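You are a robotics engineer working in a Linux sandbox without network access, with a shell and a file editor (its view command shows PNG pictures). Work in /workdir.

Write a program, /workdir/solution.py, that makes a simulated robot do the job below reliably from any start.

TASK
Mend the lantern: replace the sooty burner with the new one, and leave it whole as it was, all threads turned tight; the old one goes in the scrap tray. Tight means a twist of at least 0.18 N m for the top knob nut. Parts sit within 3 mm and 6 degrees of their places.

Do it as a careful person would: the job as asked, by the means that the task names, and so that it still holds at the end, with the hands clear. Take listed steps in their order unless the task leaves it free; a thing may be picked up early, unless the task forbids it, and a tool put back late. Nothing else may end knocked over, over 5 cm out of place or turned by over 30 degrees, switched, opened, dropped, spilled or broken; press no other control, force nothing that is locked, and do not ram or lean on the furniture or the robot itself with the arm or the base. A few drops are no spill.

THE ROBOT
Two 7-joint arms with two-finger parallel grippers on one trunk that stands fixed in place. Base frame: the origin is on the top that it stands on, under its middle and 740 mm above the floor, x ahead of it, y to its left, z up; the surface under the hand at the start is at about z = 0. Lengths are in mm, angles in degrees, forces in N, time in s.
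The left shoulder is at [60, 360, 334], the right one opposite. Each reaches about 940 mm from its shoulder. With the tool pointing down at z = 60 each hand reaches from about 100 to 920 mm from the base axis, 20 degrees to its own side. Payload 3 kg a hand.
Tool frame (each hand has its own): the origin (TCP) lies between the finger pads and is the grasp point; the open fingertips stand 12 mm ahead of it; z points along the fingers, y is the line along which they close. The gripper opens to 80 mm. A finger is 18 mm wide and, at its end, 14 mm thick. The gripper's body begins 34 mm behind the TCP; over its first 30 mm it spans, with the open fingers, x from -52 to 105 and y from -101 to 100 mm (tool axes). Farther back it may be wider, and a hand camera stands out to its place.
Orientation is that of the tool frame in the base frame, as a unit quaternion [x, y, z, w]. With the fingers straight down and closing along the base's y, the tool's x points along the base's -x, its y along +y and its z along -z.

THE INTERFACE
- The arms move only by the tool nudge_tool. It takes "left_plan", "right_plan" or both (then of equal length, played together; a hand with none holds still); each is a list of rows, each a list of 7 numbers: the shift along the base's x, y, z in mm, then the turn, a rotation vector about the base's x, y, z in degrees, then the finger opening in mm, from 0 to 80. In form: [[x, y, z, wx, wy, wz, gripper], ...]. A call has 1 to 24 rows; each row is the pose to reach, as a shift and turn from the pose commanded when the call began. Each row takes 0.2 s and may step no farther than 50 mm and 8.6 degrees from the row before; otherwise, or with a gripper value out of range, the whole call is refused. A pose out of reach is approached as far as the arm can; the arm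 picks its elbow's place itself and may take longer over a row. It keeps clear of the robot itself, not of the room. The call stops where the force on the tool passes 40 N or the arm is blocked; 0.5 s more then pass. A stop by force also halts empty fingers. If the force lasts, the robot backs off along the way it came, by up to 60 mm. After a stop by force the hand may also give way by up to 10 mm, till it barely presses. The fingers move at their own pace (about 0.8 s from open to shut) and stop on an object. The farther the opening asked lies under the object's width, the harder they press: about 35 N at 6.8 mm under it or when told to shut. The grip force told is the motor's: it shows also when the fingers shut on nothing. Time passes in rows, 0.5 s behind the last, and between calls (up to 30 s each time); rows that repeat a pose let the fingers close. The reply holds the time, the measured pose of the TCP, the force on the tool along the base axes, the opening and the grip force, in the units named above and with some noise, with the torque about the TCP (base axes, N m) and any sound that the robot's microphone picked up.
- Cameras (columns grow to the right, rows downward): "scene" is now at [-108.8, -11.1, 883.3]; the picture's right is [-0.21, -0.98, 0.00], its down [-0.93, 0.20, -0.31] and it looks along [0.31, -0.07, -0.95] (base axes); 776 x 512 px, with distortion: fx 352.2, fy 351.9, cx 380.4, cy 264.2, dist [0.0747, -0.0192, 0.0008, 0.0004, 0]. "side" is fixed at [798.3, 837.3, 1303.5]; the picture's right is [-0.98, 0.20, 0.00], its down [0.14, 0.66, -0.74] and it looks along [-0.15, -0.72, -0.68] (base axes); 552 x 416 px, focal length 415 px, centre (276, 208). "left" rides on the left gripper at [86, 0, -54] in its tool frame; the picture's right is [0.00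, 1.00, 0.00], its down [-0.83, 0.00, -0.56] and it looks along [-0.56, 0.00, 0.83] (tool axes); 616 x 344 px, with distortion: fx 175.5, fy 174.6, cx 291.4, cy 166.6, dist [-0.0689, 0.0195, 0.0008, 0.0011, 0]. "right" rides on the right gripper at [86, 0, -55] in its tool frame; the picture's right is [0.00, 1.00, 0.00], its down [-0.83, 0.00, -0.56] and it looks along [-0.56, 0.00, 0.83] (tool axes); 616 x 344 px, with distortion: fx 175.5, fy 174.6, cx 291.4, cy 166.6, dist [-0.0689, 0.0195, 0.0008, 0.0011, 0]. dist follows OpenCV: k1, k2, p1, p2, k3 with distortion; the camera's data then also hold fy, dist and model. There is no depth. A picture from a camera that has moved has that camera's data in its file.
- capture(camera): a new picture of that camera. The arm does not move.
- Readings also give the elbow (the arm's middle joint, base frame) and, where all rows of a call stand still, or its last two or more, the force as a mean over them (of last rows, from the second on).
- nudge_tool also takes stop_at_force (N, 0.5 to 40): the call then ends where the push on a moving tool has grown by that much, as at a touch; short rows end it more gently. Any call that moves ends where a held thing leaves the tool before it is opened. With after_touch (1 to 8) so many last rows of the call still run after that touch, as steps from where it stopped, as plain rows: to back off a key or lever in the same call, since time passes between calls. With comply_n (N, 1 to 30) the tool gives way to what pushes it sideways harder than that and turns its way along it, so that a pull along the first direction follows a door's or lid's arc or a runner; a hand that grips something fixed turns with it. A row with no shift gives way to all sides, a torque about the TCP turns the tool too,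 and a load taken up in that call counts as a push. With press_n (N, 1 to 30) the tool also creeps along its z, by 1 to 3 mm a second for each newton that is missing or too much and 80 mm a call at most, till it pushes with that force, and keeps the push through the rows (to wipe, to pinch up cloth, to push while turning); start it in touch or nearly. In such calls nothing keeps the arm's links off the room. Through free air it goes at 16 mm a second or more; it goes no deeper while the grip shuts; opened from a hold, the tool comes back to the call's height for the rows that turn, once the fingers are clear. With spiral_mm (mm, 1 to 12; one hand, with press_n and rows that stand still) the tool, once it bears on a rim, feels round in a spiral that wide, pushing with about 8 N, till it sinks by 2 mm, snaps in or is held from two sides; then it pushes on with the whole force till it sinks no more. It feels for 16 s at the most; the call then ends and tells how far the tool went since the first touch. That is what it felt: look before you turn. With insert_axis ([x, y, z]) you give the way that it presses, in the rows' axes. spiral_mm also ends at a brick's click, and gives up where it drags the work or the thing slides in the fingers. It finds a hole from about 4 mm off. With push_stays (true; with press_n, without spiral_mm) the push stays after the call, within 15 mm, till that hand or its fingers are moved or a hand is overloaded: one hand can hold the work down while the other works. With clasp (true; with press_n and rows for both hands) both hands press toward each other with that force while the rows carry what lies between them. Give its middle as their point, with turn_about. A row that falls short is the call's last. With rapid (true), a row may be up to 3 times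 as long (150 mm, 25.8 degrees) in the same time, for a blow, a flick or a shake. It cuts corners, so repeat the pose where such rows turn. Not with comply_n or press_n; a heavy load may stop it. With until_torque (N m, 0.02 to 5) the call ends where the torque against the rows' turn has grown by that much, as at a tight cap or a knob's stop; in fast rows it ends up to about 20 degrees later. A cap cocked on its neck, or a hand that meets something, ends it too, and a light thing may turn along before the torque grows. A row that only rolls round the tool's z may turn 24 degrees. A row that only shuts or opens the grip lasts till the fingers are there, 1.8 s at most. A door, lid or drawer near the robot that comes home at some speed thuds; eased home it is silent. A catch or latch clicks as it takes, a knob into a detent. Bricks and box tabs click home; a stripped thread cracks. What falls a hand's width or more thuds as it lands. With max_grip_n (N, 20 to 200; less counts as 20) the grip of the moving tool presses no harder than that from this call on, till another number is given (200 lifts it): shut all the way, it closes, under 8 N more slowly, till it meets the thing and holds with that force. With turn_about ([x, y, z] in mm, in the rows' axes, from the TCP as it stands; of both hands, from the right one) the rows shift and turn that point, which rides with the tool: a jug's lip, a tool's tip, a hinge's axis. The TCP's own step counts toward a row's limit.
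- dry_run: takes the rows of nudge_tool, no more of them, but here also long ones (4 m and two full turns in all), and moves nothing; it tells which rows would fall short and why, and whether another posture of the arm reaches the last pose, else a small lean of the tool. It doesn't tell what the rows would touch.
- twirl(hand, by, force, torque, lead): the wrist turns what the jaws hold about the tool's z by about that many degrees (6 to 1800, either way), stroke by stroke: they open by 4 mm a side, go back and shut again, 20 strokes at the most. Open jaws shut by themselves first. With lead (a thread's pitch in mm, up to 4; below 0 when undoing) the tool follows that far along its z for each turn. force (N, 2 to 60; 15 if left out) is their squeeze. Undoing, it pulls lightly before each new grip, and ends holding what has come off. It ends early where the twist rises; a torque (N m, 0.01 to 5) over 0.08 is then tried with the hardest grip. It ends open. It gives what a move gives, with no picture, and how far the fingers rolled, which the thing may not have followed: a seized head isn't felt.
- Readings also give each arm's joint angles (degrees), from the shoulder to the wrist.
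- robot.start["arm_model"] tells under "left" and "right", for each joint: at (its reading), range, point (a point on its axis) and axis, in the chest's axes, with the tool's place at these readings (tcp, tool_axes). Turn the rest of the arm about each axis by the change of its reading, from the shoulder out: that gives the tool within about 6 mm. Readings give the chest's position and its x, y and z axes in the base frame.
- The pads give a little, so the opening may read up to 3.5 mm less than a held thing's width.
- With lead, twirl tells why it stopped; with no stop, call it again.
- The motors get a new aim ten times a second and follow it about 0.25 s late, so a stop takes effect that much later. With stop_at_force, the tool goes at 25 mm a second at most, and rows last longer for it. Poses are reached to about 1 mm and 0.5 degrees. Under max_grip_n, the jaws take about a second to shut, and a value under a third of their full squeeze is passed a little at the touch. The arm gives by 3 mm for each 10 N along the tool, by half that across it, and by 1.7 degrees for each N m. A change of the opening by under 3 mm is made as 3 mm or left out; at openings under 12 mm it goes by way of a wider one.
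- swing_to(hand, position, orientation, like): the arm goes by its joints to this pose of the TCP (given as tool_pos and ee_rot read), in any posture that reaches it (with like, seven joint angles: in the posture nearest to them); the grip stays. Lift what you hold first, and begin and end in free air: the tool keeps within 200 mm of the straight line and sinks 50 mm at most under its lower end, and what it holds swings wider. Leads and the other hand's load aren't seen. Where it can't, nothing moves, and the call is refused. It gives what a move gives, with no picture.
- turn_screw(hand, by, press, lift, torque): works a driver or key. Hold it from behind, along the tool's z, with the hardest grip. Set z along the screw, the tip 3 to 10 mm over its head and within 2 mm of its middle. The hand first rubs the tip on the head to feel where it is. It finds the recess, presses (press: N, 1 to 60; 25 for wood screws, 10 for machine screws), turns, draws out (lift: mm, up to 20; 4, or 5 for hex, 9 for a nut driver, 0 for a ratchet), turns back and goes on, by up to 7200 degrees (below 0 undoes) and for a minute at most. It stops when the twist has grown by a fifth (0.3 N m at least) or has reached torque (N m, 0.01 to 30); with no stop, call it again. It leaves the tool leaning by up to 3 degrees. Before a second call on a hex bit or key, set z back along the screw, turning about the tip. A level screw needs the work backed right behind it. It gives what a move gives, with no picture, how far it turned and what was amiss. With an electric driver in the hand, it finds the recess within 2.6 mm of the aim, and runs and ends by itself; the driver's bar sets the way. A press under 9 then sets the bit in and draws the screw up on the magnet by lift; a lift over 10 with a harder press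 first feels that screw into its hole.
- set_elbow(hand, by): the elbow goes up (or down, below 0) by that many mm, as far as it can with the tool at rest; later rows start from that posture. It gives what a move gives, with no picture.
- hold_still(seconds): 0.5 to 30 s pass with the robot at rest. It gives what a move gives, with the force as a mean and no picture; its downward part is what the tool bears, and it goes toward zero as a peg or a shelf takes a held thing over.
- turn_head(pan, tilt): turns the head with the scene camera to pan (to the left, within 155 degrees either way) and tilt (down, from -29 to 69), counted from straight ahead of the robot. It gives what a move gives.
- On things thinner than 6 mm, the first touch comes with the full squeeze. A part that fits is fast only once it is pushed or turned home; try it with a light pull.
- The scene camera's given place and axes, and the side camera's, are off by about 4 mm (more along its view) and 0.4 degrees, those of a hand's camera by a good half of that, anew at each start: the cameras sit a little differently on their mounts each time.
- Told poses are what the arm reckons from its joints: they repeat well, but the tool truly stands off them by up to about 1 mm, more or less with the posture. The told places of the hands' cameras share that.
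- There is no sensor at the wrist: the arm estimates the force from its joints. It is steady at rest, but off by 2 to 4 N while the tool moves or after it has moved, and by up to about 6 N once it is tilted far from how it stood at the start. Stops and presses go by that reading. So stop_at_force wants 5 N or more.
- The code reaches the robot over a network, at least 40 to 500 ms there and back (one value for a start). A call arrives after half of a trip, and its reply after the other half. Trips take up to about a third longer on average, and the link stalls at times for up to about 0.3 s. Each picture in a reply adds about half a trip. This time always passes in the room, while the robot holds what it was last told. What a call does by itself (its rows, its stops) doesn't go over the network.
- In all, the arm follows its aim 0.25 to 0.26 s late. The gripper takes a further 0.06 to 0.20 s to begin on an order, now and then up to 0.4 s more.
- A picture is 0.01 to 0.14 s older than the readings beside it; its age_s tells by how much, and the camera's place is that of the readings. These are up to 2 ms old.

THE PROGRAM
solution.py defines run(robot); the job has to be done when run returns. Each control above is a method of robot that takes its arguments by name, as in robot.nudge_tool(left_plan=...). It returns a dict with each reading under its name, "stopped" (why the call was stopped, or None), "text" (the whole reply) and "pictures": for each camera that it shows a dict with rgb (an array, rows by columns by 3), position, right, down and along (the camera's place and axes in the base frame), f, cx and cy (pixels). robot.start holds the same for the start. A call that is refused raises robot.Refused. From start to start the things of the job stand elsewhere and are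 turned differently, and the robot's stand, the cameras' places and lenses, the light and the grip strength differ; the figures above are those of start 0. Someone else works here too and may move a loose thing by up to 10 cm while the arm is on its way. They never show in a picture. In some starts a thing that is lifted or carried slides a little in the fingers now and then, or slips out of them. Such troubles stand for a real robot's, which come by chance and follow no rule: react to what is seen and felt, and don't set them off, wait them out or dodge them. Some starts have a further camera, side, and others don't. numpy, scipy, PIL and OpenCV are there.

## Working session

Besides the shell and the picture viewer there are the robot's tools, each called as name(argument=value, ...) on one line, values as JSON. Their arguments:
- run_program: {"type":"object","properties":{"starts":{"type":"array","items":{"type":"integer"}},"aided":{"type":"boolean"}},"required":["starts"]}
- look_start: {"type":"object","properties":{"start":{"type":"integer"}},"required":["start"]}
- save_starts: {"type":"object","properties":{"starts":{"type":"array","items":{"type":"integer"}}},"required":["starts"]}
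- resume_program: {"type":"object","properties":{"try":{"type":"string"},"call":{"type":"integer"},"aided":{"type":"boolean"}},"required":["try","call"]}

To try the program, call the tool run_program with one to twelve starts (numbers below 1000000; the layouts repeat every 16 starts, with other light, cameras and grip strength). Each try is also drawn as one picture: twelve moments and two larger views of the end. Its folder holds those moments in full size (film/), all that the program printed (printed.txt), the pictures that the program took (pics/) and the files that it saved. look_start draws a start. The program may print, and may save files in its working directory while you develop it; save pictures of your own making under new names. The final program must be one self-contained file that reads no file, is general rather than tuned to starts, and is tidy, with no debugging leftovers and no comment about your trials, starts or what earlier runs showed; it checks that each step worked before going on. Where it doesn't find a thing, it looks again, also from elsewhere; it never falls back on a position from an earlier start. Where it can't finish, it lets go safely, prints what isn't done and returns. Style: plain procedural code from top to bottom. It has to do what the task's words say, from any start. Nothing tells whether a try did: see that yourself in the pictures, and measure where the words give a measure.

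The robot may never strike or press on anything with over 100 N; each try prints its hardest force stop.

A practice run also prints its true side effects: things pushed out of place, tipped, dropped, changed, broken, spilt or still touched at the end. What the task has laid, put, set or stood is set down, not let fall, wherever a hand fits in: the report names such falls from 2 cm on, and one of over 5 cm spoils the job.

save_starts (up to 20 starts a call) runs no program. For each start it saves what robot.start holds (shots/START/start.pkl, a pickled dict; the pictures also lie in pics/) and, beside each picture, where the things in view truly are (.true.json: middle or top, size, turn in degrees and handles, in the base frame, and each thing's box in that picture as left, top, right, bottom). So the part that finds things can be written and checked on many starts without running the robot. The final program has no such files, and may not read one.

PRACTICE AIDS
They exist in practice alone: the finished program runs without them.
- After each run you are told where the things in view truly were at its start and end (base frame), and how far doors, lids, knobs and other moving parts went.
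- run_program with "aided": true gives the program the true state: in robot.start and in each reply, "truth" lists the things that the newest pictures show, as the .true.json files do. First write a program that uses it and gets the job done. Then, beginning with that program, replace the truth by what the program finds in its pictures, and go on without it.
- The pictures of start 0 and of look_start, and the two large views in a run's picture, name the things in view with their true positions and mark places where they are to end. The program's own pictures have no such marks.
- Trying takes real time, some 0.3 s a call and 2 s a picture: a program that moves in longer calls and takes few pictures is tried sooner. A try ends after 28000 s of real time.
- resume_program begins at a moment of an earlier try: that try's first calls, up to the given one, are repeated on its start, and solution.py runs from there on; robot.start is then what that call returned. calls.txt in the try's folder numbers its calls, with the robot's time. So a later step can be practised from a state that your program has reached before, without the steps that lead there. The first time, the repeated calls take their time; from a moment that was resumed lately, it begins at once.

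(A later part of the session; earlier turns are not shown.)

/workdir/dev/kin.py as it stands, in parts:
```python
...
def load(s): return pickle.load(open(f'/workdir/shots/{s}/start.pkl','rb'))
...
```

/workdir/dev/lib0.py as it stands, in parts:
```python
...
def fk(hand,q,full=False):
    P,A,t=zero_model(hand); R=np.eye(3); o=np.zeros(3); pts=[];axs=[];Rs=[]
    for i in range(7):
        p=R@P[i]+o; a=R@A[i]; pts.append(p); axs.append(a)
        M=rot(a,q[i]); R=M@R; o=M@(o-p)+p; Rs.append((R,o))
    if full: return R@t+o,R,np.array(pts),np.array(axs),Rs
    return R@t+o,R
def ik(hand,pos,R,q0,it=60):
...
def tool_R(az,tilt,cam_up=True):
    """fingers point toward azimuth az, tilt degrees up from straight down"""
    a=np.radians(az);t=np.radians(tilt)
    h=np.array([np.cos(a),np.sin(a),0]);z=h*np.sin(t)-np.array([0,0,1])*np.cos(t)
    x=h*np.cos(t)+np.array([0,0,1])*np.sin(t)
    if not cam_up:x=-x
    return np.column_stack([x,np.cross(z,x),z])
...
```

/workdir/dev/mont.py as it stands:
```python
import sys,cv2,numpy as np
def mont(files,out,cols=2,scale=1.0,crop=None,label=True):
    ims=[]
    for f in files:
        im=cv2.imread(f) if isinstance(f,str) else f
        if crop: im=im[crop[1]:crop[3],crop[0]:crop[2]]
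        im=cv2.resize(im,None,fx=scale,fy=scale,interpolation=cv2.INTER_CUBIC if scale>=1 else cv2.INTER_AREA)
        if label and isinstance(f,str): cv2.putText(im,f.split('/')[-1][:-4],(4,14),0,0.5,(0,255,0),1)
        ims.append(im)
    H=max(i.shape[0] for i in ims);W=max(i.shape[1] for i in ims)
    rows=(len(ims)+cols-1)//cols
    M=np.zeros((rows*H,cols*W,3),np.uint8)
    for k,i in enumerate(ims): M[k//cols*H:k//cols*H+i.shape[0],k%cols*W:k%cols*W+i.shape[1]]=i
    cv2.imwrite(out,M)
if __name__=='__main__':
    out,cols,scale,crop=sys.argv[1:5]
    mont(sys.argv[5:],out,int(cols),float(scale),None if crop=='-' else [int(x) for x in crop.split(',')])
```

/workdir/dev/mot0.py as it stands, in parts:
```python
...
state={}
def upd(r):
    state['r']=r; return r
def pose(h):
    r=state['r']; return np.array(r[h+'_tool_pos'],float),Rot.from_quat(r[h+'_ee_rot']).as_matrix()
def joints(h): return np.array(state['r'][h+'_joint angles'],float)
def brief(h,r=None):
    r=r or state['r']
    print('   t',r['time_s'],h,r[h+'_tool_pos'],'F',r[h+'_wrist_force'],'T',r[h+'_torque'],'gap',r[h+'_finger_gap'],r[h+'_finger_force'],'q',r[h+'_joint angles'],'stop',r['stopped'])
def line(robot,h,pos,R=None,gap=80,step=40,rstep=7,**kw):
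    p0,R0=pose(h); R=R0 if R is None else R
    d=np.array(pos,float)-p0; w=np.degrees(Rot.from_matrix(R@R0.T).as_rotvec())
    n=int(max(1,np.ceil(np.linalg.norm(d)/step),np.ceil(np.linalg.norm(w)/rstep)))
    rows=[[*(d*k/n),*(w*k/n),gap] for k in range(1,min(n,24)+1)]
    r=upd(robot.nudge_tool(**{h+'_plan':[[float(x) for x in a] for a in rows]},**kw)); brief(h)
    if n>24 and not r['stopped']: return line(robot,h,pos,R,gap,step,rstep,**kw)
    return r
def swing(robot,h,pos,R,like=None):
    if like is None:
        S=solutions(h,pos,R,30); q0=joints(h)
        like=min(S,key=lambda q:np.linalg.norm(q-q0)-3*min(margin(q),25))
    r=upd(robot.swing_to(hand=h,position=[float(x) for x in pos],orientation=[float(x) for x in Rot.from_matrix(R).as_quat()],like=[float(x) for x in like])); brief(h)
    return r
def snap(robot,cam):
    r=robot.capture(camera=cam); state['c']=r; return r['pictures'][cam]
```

View /workdir/pics/a.png

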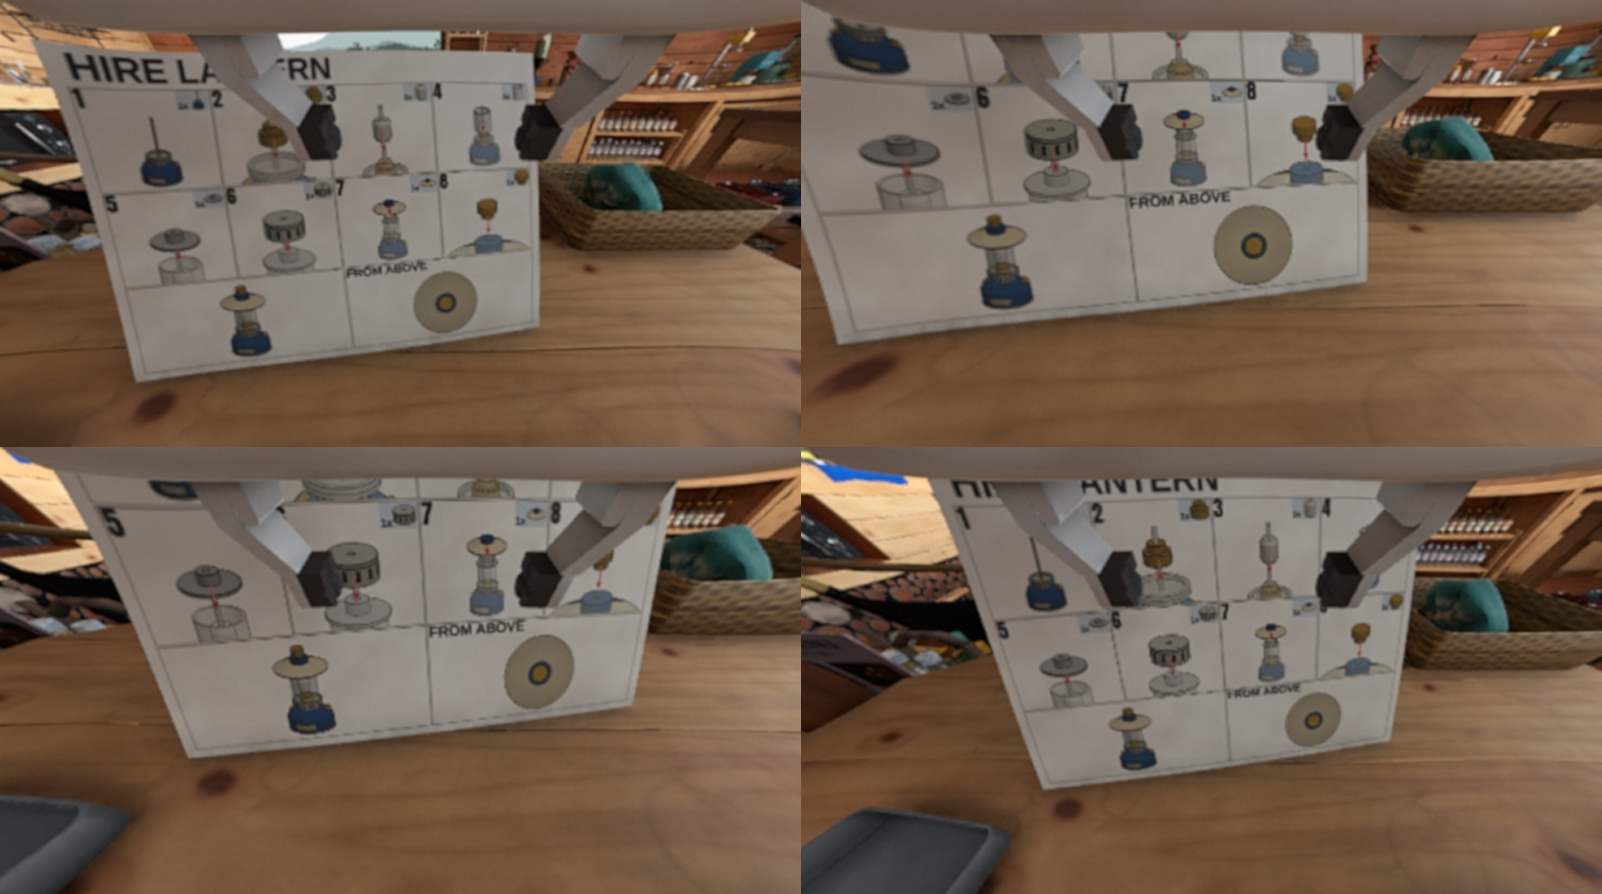

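View /workdir/pics/b.png

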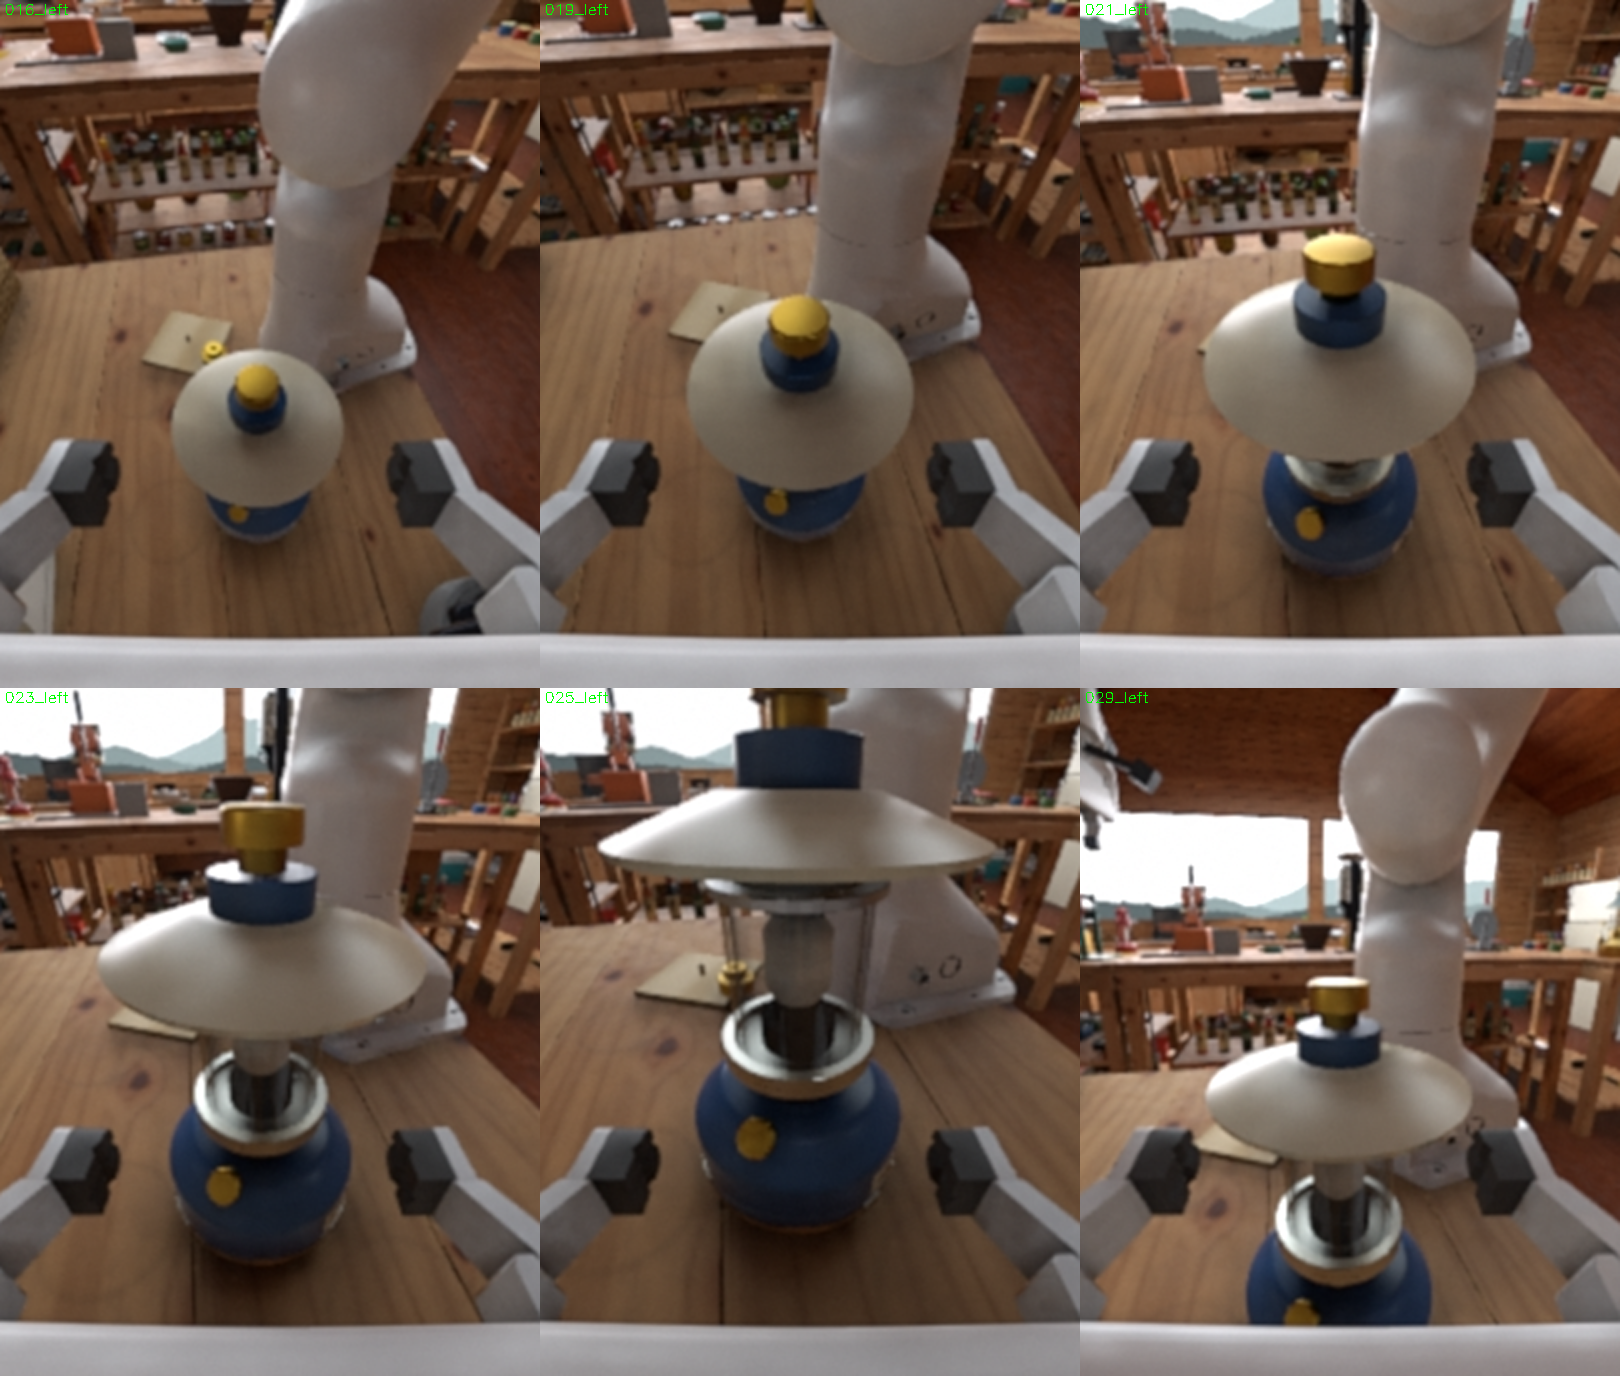

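```bash
cd /workdir; cat > dev/vis0.py <<'EOF'
import cv2,json,numpy as np
def loadpic(f):
    f=f[:-4] if f.endswith('.png') else f
    p=json.load(open(f+'.json')); p['rgb']=cv2.imread(f+'.png')[:,:,::-1].copy()
    for k in ('position','right','down','along'): p[k]=np.array(p[k],float)
    return p
def project(p,X):
    d=np.asarray(X,float)-p['position']; z=d@p['along']; x=d@p['right']/z; y=d@p['down']/z
    k1,k2,p1,p2,k3=p.get('dist',[0]*5); r2=x*x+y*y; g=1+r2*(k1+r2*(k2+r2*k3))
    return np.stack([p['cx']+p['f']*(x*g+2*p1*x*y+p2*(r2+2*x*x)),p['cy']+p.get('fy',p['f'])*(y*g+p1*(r2+2*y*y)+2*p2*x*y)],-1)
def sideview(p,c,z0,z1,w=70,s=5,grid=True):
    h=np.array(c,float)-p['position'][:2];h/=np.linalg.norm(h);e=np.array([h[1],-h[0],0])
    U,Z=np.meshgrid(np.arange(-w,w,1/s),np.arange(z1,z0,-1/s))
    X=np.array([c[0],c[1],0])+U[...,None]*e+Z[...,None]*np.array([0,0,1])
    m=project(p,X).astype(np.float32)
    im=cv2.remap(p['rgb'][:,:,::-1].copy(),m[...,0],m[...,1],cv2.INTER_CUBIC)
    if grid:
        for z in range(int(np.ceil(z0/10)*10),int(z1),10):
            y=int((z1-z)*s); cv2.putText(im,str(z),(0,y),0,0.4,(0,255,0),1)
            for u in range(-(w//10)*10,w,10): cv2.circle(im,(int((u+w)*s),y),1,(0,255,0) if u else (0,0,255),-1)
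    return im
def topview(p,c,z,w=70,s=5,grid=True):
    Y,X=np.meshgrid(np.arange(w,-w,-1/s),np.arange(w,-w,-1/s))
    m=project(p,np.stack([X+c[0],Y+c[1],X*0+z],-1)).astype(np.float32)
    im=cv2.remap(p['rgb'][:,:,::-1].copy(),m[...,0],m[...,1],cv2.INTER_CUBIC)
    if grid:
        st=10 if s>=2 else 100
        for a in range(-(w//st)*st,w,st):
            for b in range(-(w//st)*st,w,st): cv2.circle(im,(int((a+w)*s),int((b+w)*s)),1,(0,255,0) if a or b else (0,0,255),-1)
    return im
EOF
python3 - <<'EOF'
import sys; sys.path.insert(0,'dev')
from mont import *; from vis0 import *
P='runs/003_start1/pics/'
mont([sideview(loadpic(P+f+'_left'),(164.6,-170.2),30,220,50,5) for f in ['023','025','031']],'pics/a.png',3)
mont([P+'017_scene.png',P+'026_scene.png'],'pics/b.png',2,2.2,crop=(250,150,600,450))
EOF
```

```text
(no output)
```

View /workdir/pics/a.png

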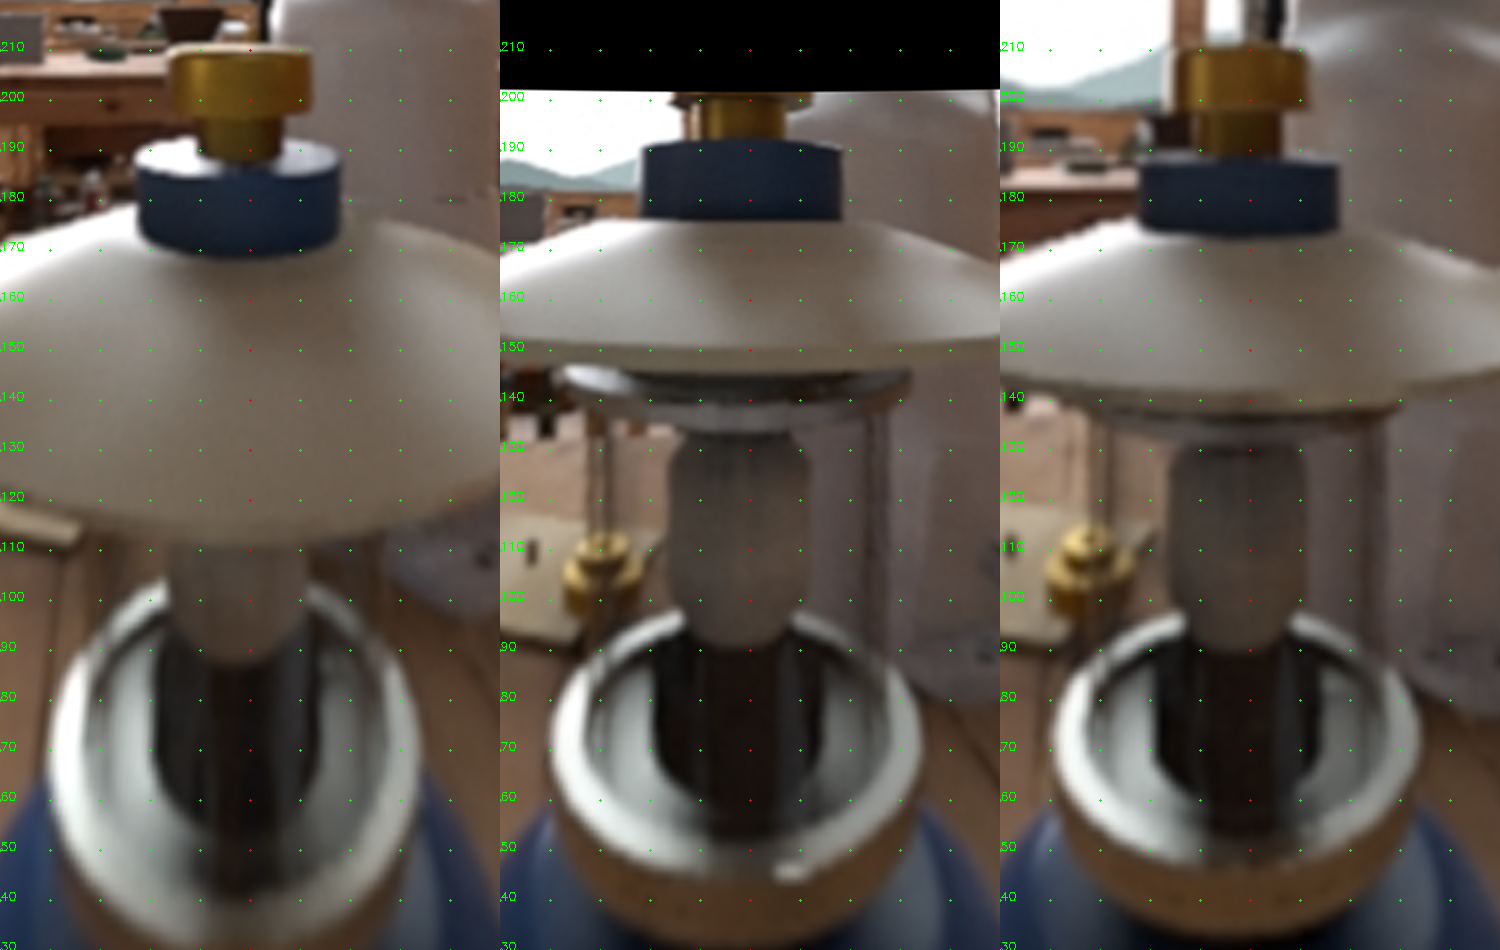

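View /workdir/pics/b.png

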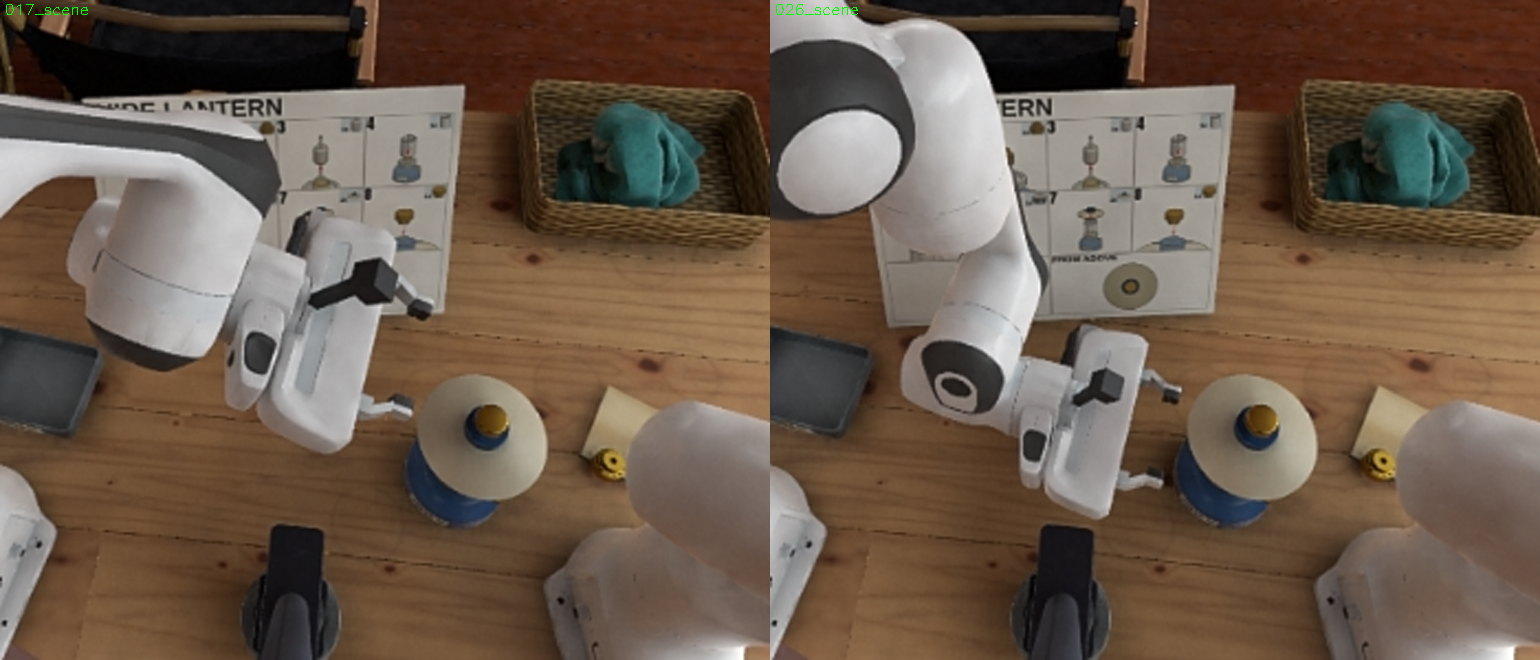

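```bash
cd /workdir/dev; cat > e2.py <<'EOF'
def run(robot):
    upd(robot.start)
    line(robot,'left',(260,-20,380),tool_R(180,0,True))
    # hand's outline for the scene camera: tool x-z plane horizontal
    R=np.column_stack([[-1,0,0],[0,0,-1],[0,-1,0]]).astype(float)
    if np.linalg.det(R)<0: R[:,1]*=-1
    swing(robot,'left',(150,-130,560),R); snap(robot,'scene'); snap(robot,'side')
    swing(robot,'left',(150,-130,620),tool_R(-90,90,False)); snap(robot,'scene')
    swing(robot,'left',(150,-130,620),tool_R(-90,90,True)); snap(robot,'scene')
    swing(robot,'left',(200,-20,330),tool_R(-150,60)); snap(robot,'left')
    line(robot,'left',(150,50,200),tool_R(-150,80)); snap(robot,'left')
    line(robot,'left',(230,-60,260),tool_R(-100,60))
    for t in (0,30,45,60,65,70,75,80,90):
        line(robot,'left',(210,-60,280) if t==0 else (210,-40,75),tool_R(-100,t),gap=40) if t else None
        if t==0: continue
        r=line(robot,'left',(210,-40,0),gap=40,step=4,stop_at_force=6)
        print('TILT',t,r['left_tool_pos'],r['left_wrist_force'],r['left_torque'])
        line(robot,'left',(210,-40,75),gap=40)
EOF
cat lib0.py mot0.py e2.py > ../solution.py
```

```text
(no output)
```

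run_program(starts=[9], aided=true)

```text
start 9: the program ran to its end; ended at 64 s after 37 calls; force stops 0; side effects: none; picture: runs/004_start9/film.png
truly, at the start (base frame, mm): hire lantern tank middle [159.0, -174.0, 99.0], turned -103.0 degrees; burner middle [260.0, -442.0, 21.0], turned 173.0 degrees; lantern globe middle [159.0, -173.0, 110.0], turned -103.0 degrees; lantern shade middle [159.0, -173.0, 175.0], turned -103.0 degrees; top knob nut middle [159.0, -173.0, 200.0], turned -103.0 degrees; sooty burner middle [159.0, -173.0, 87.0], turned -103.0 degrees; scrap tray top [242.0, 215.0, 4.0], turned -87.0 degrees; lantern leaflet middle [454.0, -37.0, 133.0], turned -80.0 degrees; teal t-shirt middle [621.0, -516.0, 37.0], its own corners (two of the hem, then the upper outer ends) [[542.0, -520.0, 6.0], [614.0, -512.0, 6.0], [670.0, -614.0, 6.0], [566.0, -439.0, 6.0]], the middle of its top edge [705.0, -538.0, 10.0], 21% lying open; washing basket middle [618.0, -525.0, 40.0], turned -90.0 degrees
truly, at the end (base frame, mm): hire lantern tank middle [159.0, -174.0, 99.0], turned -103.0 degrees; burner middle [260.0, -442.0, 21.0], turned 173.0 degrees; gauze mantle middle [159.0, -173.0, 117.0], turned -103.0 degrees; lantern globe middle [159.0, -173.0, 110.0], turned -103.0 degrees; lantern shade middle [159.0, -173.0, 175.0], turned -103.0 degrees; top knob nut middle [159.0, -173.0, 200.0], turned -103.0 degrees; sooty burner middle [159.0, -173.0, 87.0], turned -103.0 degrees; scrap tray top [242.0, 215.0, 4.0], turned -87.0 degrees; lantern leaflet middle [454.0, -37.0, 133.0], turned -80.0 degrees; scrap tray middle [242.0, 215.0, 15.0], turned -87.0 degrees; spare part stand middle [214.0, -411.0, 11.0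], turned -92.0 degrees; teal t-shirt middle [621.0, -516.0, 37.0], its own corners (two of the hem, then the upper outer ends) [[542.0, -520.0, 6.0], [614.0, -512.0, 6.0], [670.0, -614.0, 6.0], [566.0, -439.0, 6.0]], the middle of its top edge [705.0, -538.0, 10.0], 21% lying open; washing basket middle [618.0, -525.0, 40.0], turned -90.0 degrees
0] stop None
   t 50.5 left [209.6, -40.2, 33.1] F [-1.3, -0.4, -1.6] T [-0.16, 0.0, 0.14] gap 40.0 0.0 q [40.0, 29.1, 11.2, 151.9, 131.4, 65.8, -4.3] stop stopped in row 13 (left hand): the force on the tool changed by as much as was asked; the commanded pose now lies on the row's line, as far along as the tool got
TILT 70 [209.6, -40.2, 33.1] [-1.3, -0.4, -1.6] [-0.16, 0.0, 0.14]
   t 51.5 left [209.8, -39.3, 74.8] F [-0.9, -0.2, -3.1] T [-0.18, -0.04, 0.23] gap 40.0 0.0 q [39.4, 19.8, 13.1, 155.9, 131.3, 63.0, 0.8] stop None
   t 52.4 left [210.1, -40.4, 75.7] F [-1.6, -0.7, -3.5] T [-0.28, 0.02, 0.16] gap 40.0 0.1 q [37.6, 22.9, 12.3, 155.8, 129.3, 70.3, -1.8] stop None
   t 55.2 left [210.0, -41.0, 38.7] F [-1.1, -0.5, -2.6] T [-0.25, 0.05, 0.08] gap 40.0 0.0 q [37.5, 31.3, 11.2, 152.0, 128.8, 72.2, -6.0] stop stopped in row 11 (left hand): the force on the tool changed by as much as was asked; the commanded pose now lies on the row's line, as far along as the tool got
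TILT 75 [210.0, -41.0, 38.7] [-1.1, -0.5, -2.6] [-0.25, 0.05, 0.08]
   t 56.1 left [209.8, -38.8, 75.5] F [-1.8, -1.0, -1.9] T [-0.06, 0.03, 0.24] gap 40.0 0.1 q [36.8, 23.0, 12.9, 156.0, 129.1, 70.2, -2.0] stop None
   t 57.0 left [210.9, -41.3, 74.7] F [-0.9, -1.3, -2.8] T [-0.3, 0.19, 0.15] gap 40.0 0.1 q [35.2, 26.6, 12.1, 155.1, 126.9, 76.4, -4.2] stop None
   t 59.7 left [210.1, -40.7, 43.5] F [-0.5, -0.3, -3.2] T [-0.32, 0.07, 0.08] gap 40.0 0.0 q [35.2, 33.6, 11.1, 151.8, 126.1, 77.8, -7.6] stop stopped in row 10 (left hand): the force on the tool changed by as much as was asked; the commanded pose now lies on the row's line, as far along as the tool got
TILT 80 [210.1, -40.7, 43.5] [-0.5, -0.3, -3.2] [-0.32, 0.07, 0.08]
   t 60.7 left [210.0, -39.8, 75.2] F [-1.3, 0.8, -3.1] T [-0.32, 0.14, 0.25] gap 40.0 0.1 q [34.5, 26.4, 12.7, 155.4, 126.8, 76.2, -4.3] stop None
   t 61.9 left [210.0, -39.2, 74.3] F [-0.7, 1.4, -4.9] T [-0.46, 0.16, 0.25] gap 40.0 0.0 q [31.5, 34.4, 11.2, 153.0, 121.1, 88.4, -9.2] stop None
   t 62.9 left [210.3, -39.5, 73.5] F [0.3, 1.0, -3.6] T [-0.32, 0.1, -0.01] gap 40.0 0.1 q [31.4, 34.6, 11.2, 152.9, 121.1, 88.4, -9.3] stop stopped in row 2 (left hand): the arm was blocked (hand on something outside); the commanded pose is now the measured one
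TILT 90 [210.3, -39.5, 73.5] [0.3, 1.0, -3.6] [-0.32, 0.1, -0.01]
   t 63.8 left [210.5, -40.7, 75.2] F [0.2, 1.1, -4.2] T [-0.3, 0.17, 0.04] gap 40.0 0.1 q [31.5, 34.2, 11.4, 153.0, 121.3, 88.3, -9.1] stop None
```

```bash
cd /workdir; grep -A0 -E "TILT|stop s" runs/004_start9/printed.txt | cut -c1-250; ls runs/004_start9/pics/*.png; P=runs/004_start9/pics; python3 dev/mont.py pics/a.png 2 1 - $(ls $P/*_scene.png | tail -3) $(ls $P/*_left.png | tail -2)
```

```text
   t 27.3 left [210.0, -40.3, 15.3] F [-1.3, -0.6, 1.9] T [0.2, -0.14, 0.08] gap 40.0 0.1 q [58.4, 25.5, 11.4, 139.7, 134.7, 15.3, 14.8] stop stopped in row 17 (left hand): the force on the tool changed by as much as was asked; the commanded pose now
TILT 30 [210.0, -40.3, 15.3] [-1.3, -0.6, 1.9] [0.2, -0.14, 0.08]
--
   t 33.9 left [210.5, -39.0, 15.2] F [-1.8, 1.3, 2.0] T [-0.01, -0.06, 0.24] gap 40.0 0.2 q [51.2, 24.9, 11.6, 145.7, 138.3, 34.2, 3.7] stop stopped in row 18 (left hand): the force on the tool changed by as much as was asked; the commanded pose now
TILT 45 [210.5, -39.0, 15.2] [-1.8, 1.3, 2.0] [-0.01, -0.06, 0.24]
--
   t 39.9 left [209.7, -40.5, 22.1] F [-2.4, -2.0, 0.0] T [0.06, -0.12, 0.35] gap 40.0 0.0 q [45.0, 26.8, 11.1, 150.0, 135.1, 53.5, -0.9] stop stopped in row 15 (left hand): the force on the tool changed by as much as was asked; the commanded pose no
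TILT 60 [209.7, -40.5, 22.1] [-2.4, -2.0, 0.0] [0.06, -0.12, 0.35]
--
   t 45.4 left [209.9, -40.3, 28.7] F [-1.1, -1.1, -3.2] T [-0.17, 0.0, 0.09] gap 40.0 0.1 q [42.2, 27.9, 11.1, 151.3, 133.2, 60.7, -3.1] stop stopped in row 14 (left hand): the force on the tool changed by as much as was asked; the commanded pose no
TILT 65 [209.9, -40.3, 28.7] [-1.1, -1.1, -3.2] [-0.17, 0.0, 0.09]
--
   t 50.5 left [209.6, -40.2, 33.1] F [-1.3, -0.4, -1.6] T [-0.16, 0.0, 0.14] gap 40.0 0.0 q [40.0, 29.1, 11.2, 151.9, 131.4, 65.8, -4.3] stop stopped in row 13 (left hand): the force on the tool changed by as much as was asked; the commanded pose no
TILT 70 [209.6, -40.2, 33.1] [-1.3, -0.4, -1.6] [-0.16, 0.0, 0.14]
--
   t 55.2 left [210.0, -41.0, 38.7] F [-1.1, -0.5, -2.6] T [-0.25, 0.05, 0.08] gap 40.0 0.0 q [37.5, 31.3, 11.2, 152.0, 128.8, 72.2, -6.0] stop stopped in row 11 (left hand): the force on the tool changed by as much as was asked; the commanded pose n
TILT 75 [210.0, -41.0, 38.7] [-1.1, -0.5, -2.6] [-0.25, 0.05, 0.08]
--
   t 59.7 left [210.1, -40.7, 43.5] F [-0.5, -0.3, -3.2] T [-0.32, 0.07, 0.08] gap 40.0 0.0 q [35.2, 33.6, 11.1, 151.8, 126.1, 77.8, -7.6] stop stopped in row 10 (left hand): the force on the tool changed by as much as was asked; the commanded pose n
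TILT 80 [210.1, -40.7, 43.5] [-0.5, -0.3, -3.2] [-0.32, 0.07, 0.08]
--
   t 62.9 left [210.3, -39.5, 73.5] F [0.3, 1.0, -3.6] T [-0.32, 0.1, -0.01] gap 40.0 0.1 q [31.4, 34.6, 11.2, 152.9, 121.1, 88.4, -9.3] stop stopped in row 2 (left hand): the arm was blocked (hand on something outside); the commanded pose is now the
TILT 90 [210.3, -39.5, 73.5] [0.3, 1.0, -3.6] [-0.32, 0.1, -0.01]
runs/004_start9/pics/000_left.png
runs/004_start9/pics/000_right.png
runs/004_start9/pics/000_scene.png
runs/004_start9/pics/000_side.png
runs/004_start9/pics/004_scene.png
runs/004_start9/pics/005_side.png
runs/004_start9/pics/007_scene.png
runs/004_start9/pics/009_scene.png
runs/004_start9/pics/011_left.png
runs/004_start9/pics/013_left.png
```

View /workdir/pics/a.png

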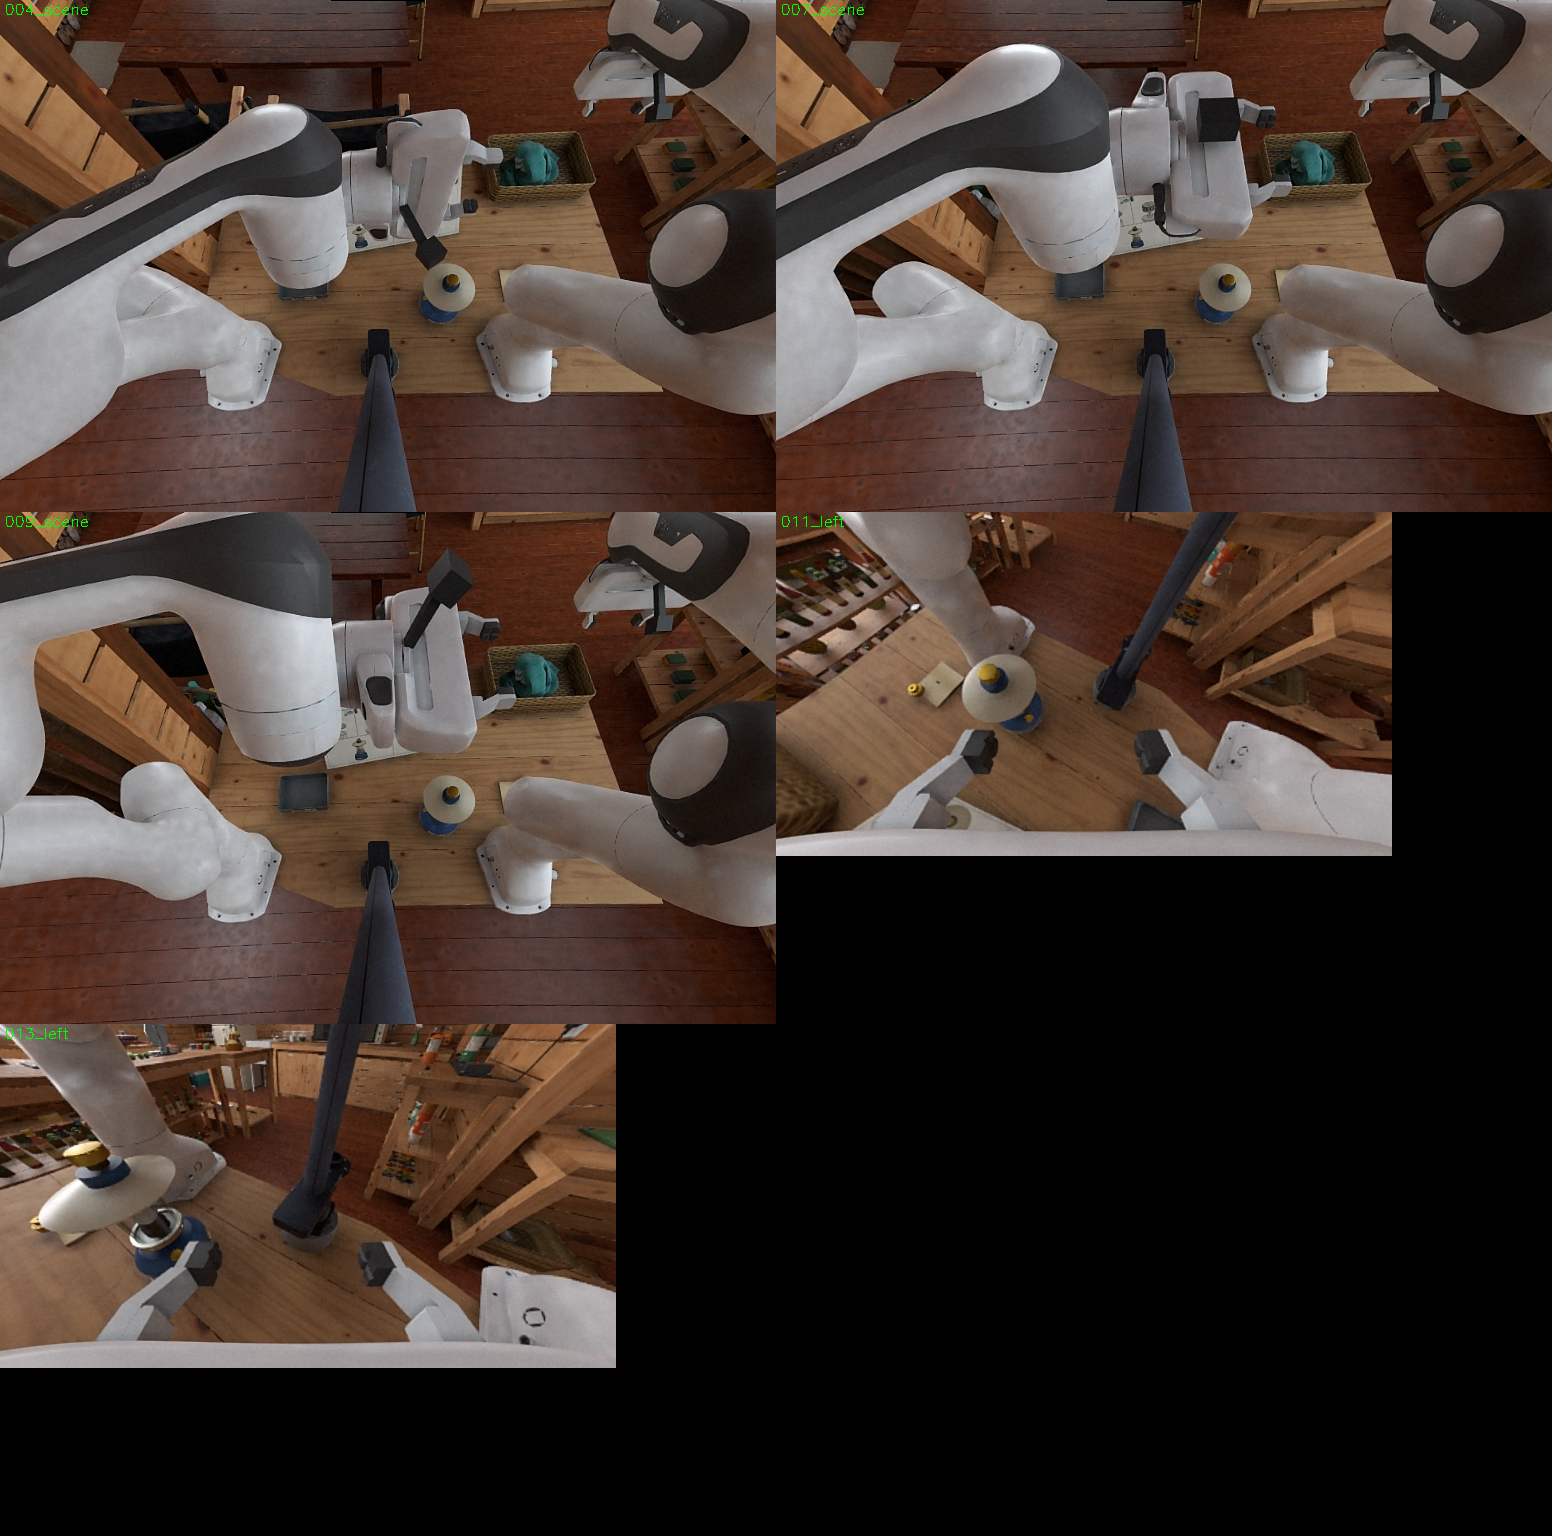

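```bash
cd /workdir/dev
cat >> mot0.py <<'EOF'
def truth(robot,cam='left',names=None):
    snap(robot,cam); T={t['name']:t for t in state['c'].get('truth',{}).get('things',[])} if isinstance(state['c'].get('truth'),dict) else {t['name']:t for t in state['c'].get('truth',[])}
    for n,t in T.items():
        if 'centre' in t and (names is None or n in names) and n not in('teal t-shirt','washing basket','lantern leaflet','scrap tray','spare part stand'): print('      ',n,t['centre'],t['yaw'],t['tilt'],t['foot_top_z'])
    return T
def grip(robot,h,gap,**kw):
    r=upd(robot.nudge_tool(**{h+'_plan':[[0,0,0,0,0,0,gap]]},**kw)); brief(h); return r
def said(r): print('   >>',[l for l in r['text'].split('\n') if not l.startswith(('left_','right_','chest','head','time_s'))])
EOF
cat > e3.py <<'EOF'
def run(robot):
    upd(robot.start)
    L=np.array([164.6,-170.2,0]); up=lambda z:np.array([0,0,z])
    D=tool_R(80,0,True)
    line(robot,'left',L+up(330),tool_R(180,0,True))
    line(robot,'left',L+up(260),D,gap=50); truth(robot)
    line(robot,'left',L+up(206),D,gap=50); truth(robot)
    grip(robot,'left',0,max_grip_n=25); truth(robot,names=['top knob nut','hire lantern tank'])
    for k in range(6):
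        r=upd(robot.twirl(hand='left',by=-180,force=30,lead=-2)); brief('left'); said(r)
        truth(robot,names=['top knob nut','hire lantern tank'])
        if r['left_finger_gap']<30: break
EOF
cat lib0.py mot0.py e3.py > ../solution.py
```

```text
(no output)
```

run_program(starts=[1], aided=true)

```text
start 1: the program ran to its end; ended at 12 s after 9 calls; force stops 0; side effects: none; picture: runs/005_start1/film.png
truly, at the start (base frame, mm): hire lantern tank middle [164.0, -171.0, 99.0], turned -125.0 degrees; burner middle [195.0, -345.0, 21.0], turned -171.0 degrees; lantern shade middle [165.0, -170.0, 175.0], turned -125.0 degrees; top knob nut middle [165.0, -170.0, 200.0], turned -125.0 degrees; sooty burner middle [165.0, -170.0, 87.0], turned -125.0 degrees; scrap tray top [229.0, 334.0, 4.0], turned -98.0 degrees; lantern leaflet middle [440.0, 58.0, 133.0], turned -82.0 degrees; teal t-shirt middle [621.0, -416.0, 37.0], its own corners (two of the hem, then the upper outer ends) [[542.0, -420.0, 6.0], [614.0, -412.0, 6.0], [670.0, -514.0, 6.0], [566.0, -339.0, 6.0]], the middle of its top edge [705.0, -438.0, 10.0], 21% lying open; washing basket middle [618.0, -425.0, 40.0], turned -90.0 degrees; spare part stand middle [230.0, -383.0, 11.0], turned -115.0 degrees
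truly, at the end (base frame, mm): hire lantern tank middle [164.0, -171.0, 99.0], turned -125.0 degrees; burner middle [195.0, -345.0, 21.0], turned -171.0 degrees; lantern shade middle [165.0, -170.0, 175.0], turned -125.0 degrees; top knob nut middle [165.0, -170.0, 200.0], turned -125.0 degrees; sooty burner middle [165.0, -170.0, 87.0], turned -125.0 degrees; scrap tray top [229.0, 334.0, 4.0], turned -98.0 degrees; teal t-shirt middle [621.0, -416.0, 37.0], its own corners (two of the hem, then the upper outer ends) [[542.0, -420.0, 6.0], [614.0, -412.0, 6.0], [670.0, -514.0, 6.0], [566.0, -339.0, 6.0]], the middle of its top edge [705.0, -438.0, 10.0], 21% lying open; washing basket middle [618.0, -425.0, 40.0], turned -90.0 degrees; spare part stand middle [230.0, -383.0, 11.0], turned -115.0 degrees; lantern leaflet middle [440.0, 58.0, 133.0], turned -82.0 degrees
   t 3.2 left [170.2, -168.1, 332.1] F [0.4, -0.2, 1.1] T [0.0, 0.16, -0.03] gap 80.0 0.0 q [49.1, -1.5, 28.9, 120.1, 0.8, 61.2, 77.5] stop None
   t 5.2 left [169.6, -168.2, 331.0] F [-0.3, -0.2, 1.1] T [0.05, 0.07, 0.0] gap 49.9 0.1 q [49.2, -1.4, 29.0, 120.2, 0.7, 61.0, 77.6] stop None
       hire lantern tank [164.0, -171.0, 99.0] -125.0 0 [0.0, 198.0]
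       burner [195.0, -345.0, 21.0] -171.0 0 [9.0, 33.0]
       lantern shade [165.0, -170.0, 175.0] -125.0 0 [160.0, 190.0]
       top knob nut [165.0, -170.0, 200.0] -125.0 0 [190.0, 211.0]
       sooty burner [165.0, -170.0, 87.0] -125.0 0 [75.0, 99.0]
   t 6.3 left [169.6, -168.3, 331.1] F [-0.3, -0.2, 1.1] T [0.05, 0.07, 0.01] gap 49.9 0.0 q [49.2, -1.4, 29.0, 120.2, 0.7, 61.0, 77.6] stop None
       hire lantern tank [164.0, -171.0, 99.0] -125.0 0 [0.0, 198.0]
       burner [195.0, -345.0, 21.0] -171.0 0 [9.0, 33.0]
       lantern shade [165.0, -170.0, 175.0] -125.0 0 [160.0, 190.0]
       top knob nut [165.0, -170.0, 200.0] -125.0 0 [190.0, 211.0]
       sooty burner [165.0, -170.0, 87.0] -125.0 0 [75.0, 99.0]
   t 9.0 left [169.5, -168.3, 330.8] F [-0.3, -0.2, 1.1] T [0.05, 0.07, 0.0] gap 0.0 0.1 q [49.2, -1.4, 29.0, 120.2, 0.7, 61.0, 77.6] stop None
       hire lantern tank [164.0, -171.0, 99.0] -125.0 0 [0.0, 198.0]
       top knob nut [165.0, -170.0, 200.0] -125.0 0 [190.0, 211.0]
   t 11.3 left [169.5, -168.3, 330.8] F [-0.3, -0.2, 1.0] T [0.04, 0.07, 0.0] gap 0.0 0.0 q [49.2, -1.4, 29.0, 120.2, 0.7, 61.0, 77.6] stop the jaws are shut, and hold nothing
   >> ['fingers rolled: 0.0', 'strokes: 0', 'stopped: the jaws are shut, and hold nothing']
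       hire lantern tank [164.0, -171.0, 99.0] -125.0 0 [0.0, 198.0]
       top knob nut [165.0, -170.0, 200.0] -125.0 0 [190.0, 211.0]
```

```bash
cd /workdir/dev; cat >> mot0.py <<'EOF'
def dry(robot,h,pos,R=None,gap=50,n=6):
    p0,R0=pose(h); R=R0 if R is None else R
    d=np.array(pos,float)-p0; w=np.degrees(Rot.from_matrix(R@R0.T).as_rotvec())
    r=robot.dry_run(**{h+'_plan':[[float(x) for x in (*(d*k/n),*(w*k/n),gap)] for k in range(1,n+1)]}); print('DRY',pos,r)
def swingq(robot,h,q):
    p,R=fk(h,q); t=time.time()
    try:
        r=swing(robot,h,p,R,q); print('   asked',np.array(q),'dq',joints(h)-q,round(time.time()-t,1)); return r
    except robot.Refused as e: print('REFUSED',q,e)
EOF
cat > e3.py <<'EOF'
def run(robot):
    upd(robot.start)
    L=np.array([164.6,-170.2,0]); up=lambda z:np.array([0,0,z])
    D=tool_R(80,0,True)
    dry(robot,'left',L+up(330),tool_R(180,0,True))
    r=line(robot,'left',L+up(330),tool_R(180,0,True)); said(r)
    dry(robot,'left',L+up(260),D)
    snap(robot,'scene')
    said(swingq(robot,'right',[-50,-20,0,120,0,70,-20]))
    swingq(robot,'right',[-80,-20,0,120,0,70,-20])
    dry(robot,'left',L+up(260),D)
    snap(robot,'scene')
    line(robot,'left',L+up(330),tool_R(180,0,True))
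    line(robot,'left',L+up(260),D,gap=50); truth(robot)
    line(robot,'left',L+up(206),D,gap=50); truth(robot)
    grip(robot,'left',0,max_grip_n=25); truth(robot,names=['top knob nut','hire lantern tank'])
    for k in range(6):
        r=upd(robot.twirl(hand='left',by=-180,force=30,lead=-2)); brief('left'); said(r)
        truth(robot,names=['top knob nut','hire lantern tank'])
        if r['left_finger_gap']<30: break
EOF
cat lib0.py mot0.py e3.py > ../solution.py
```

```text
(no output)
```

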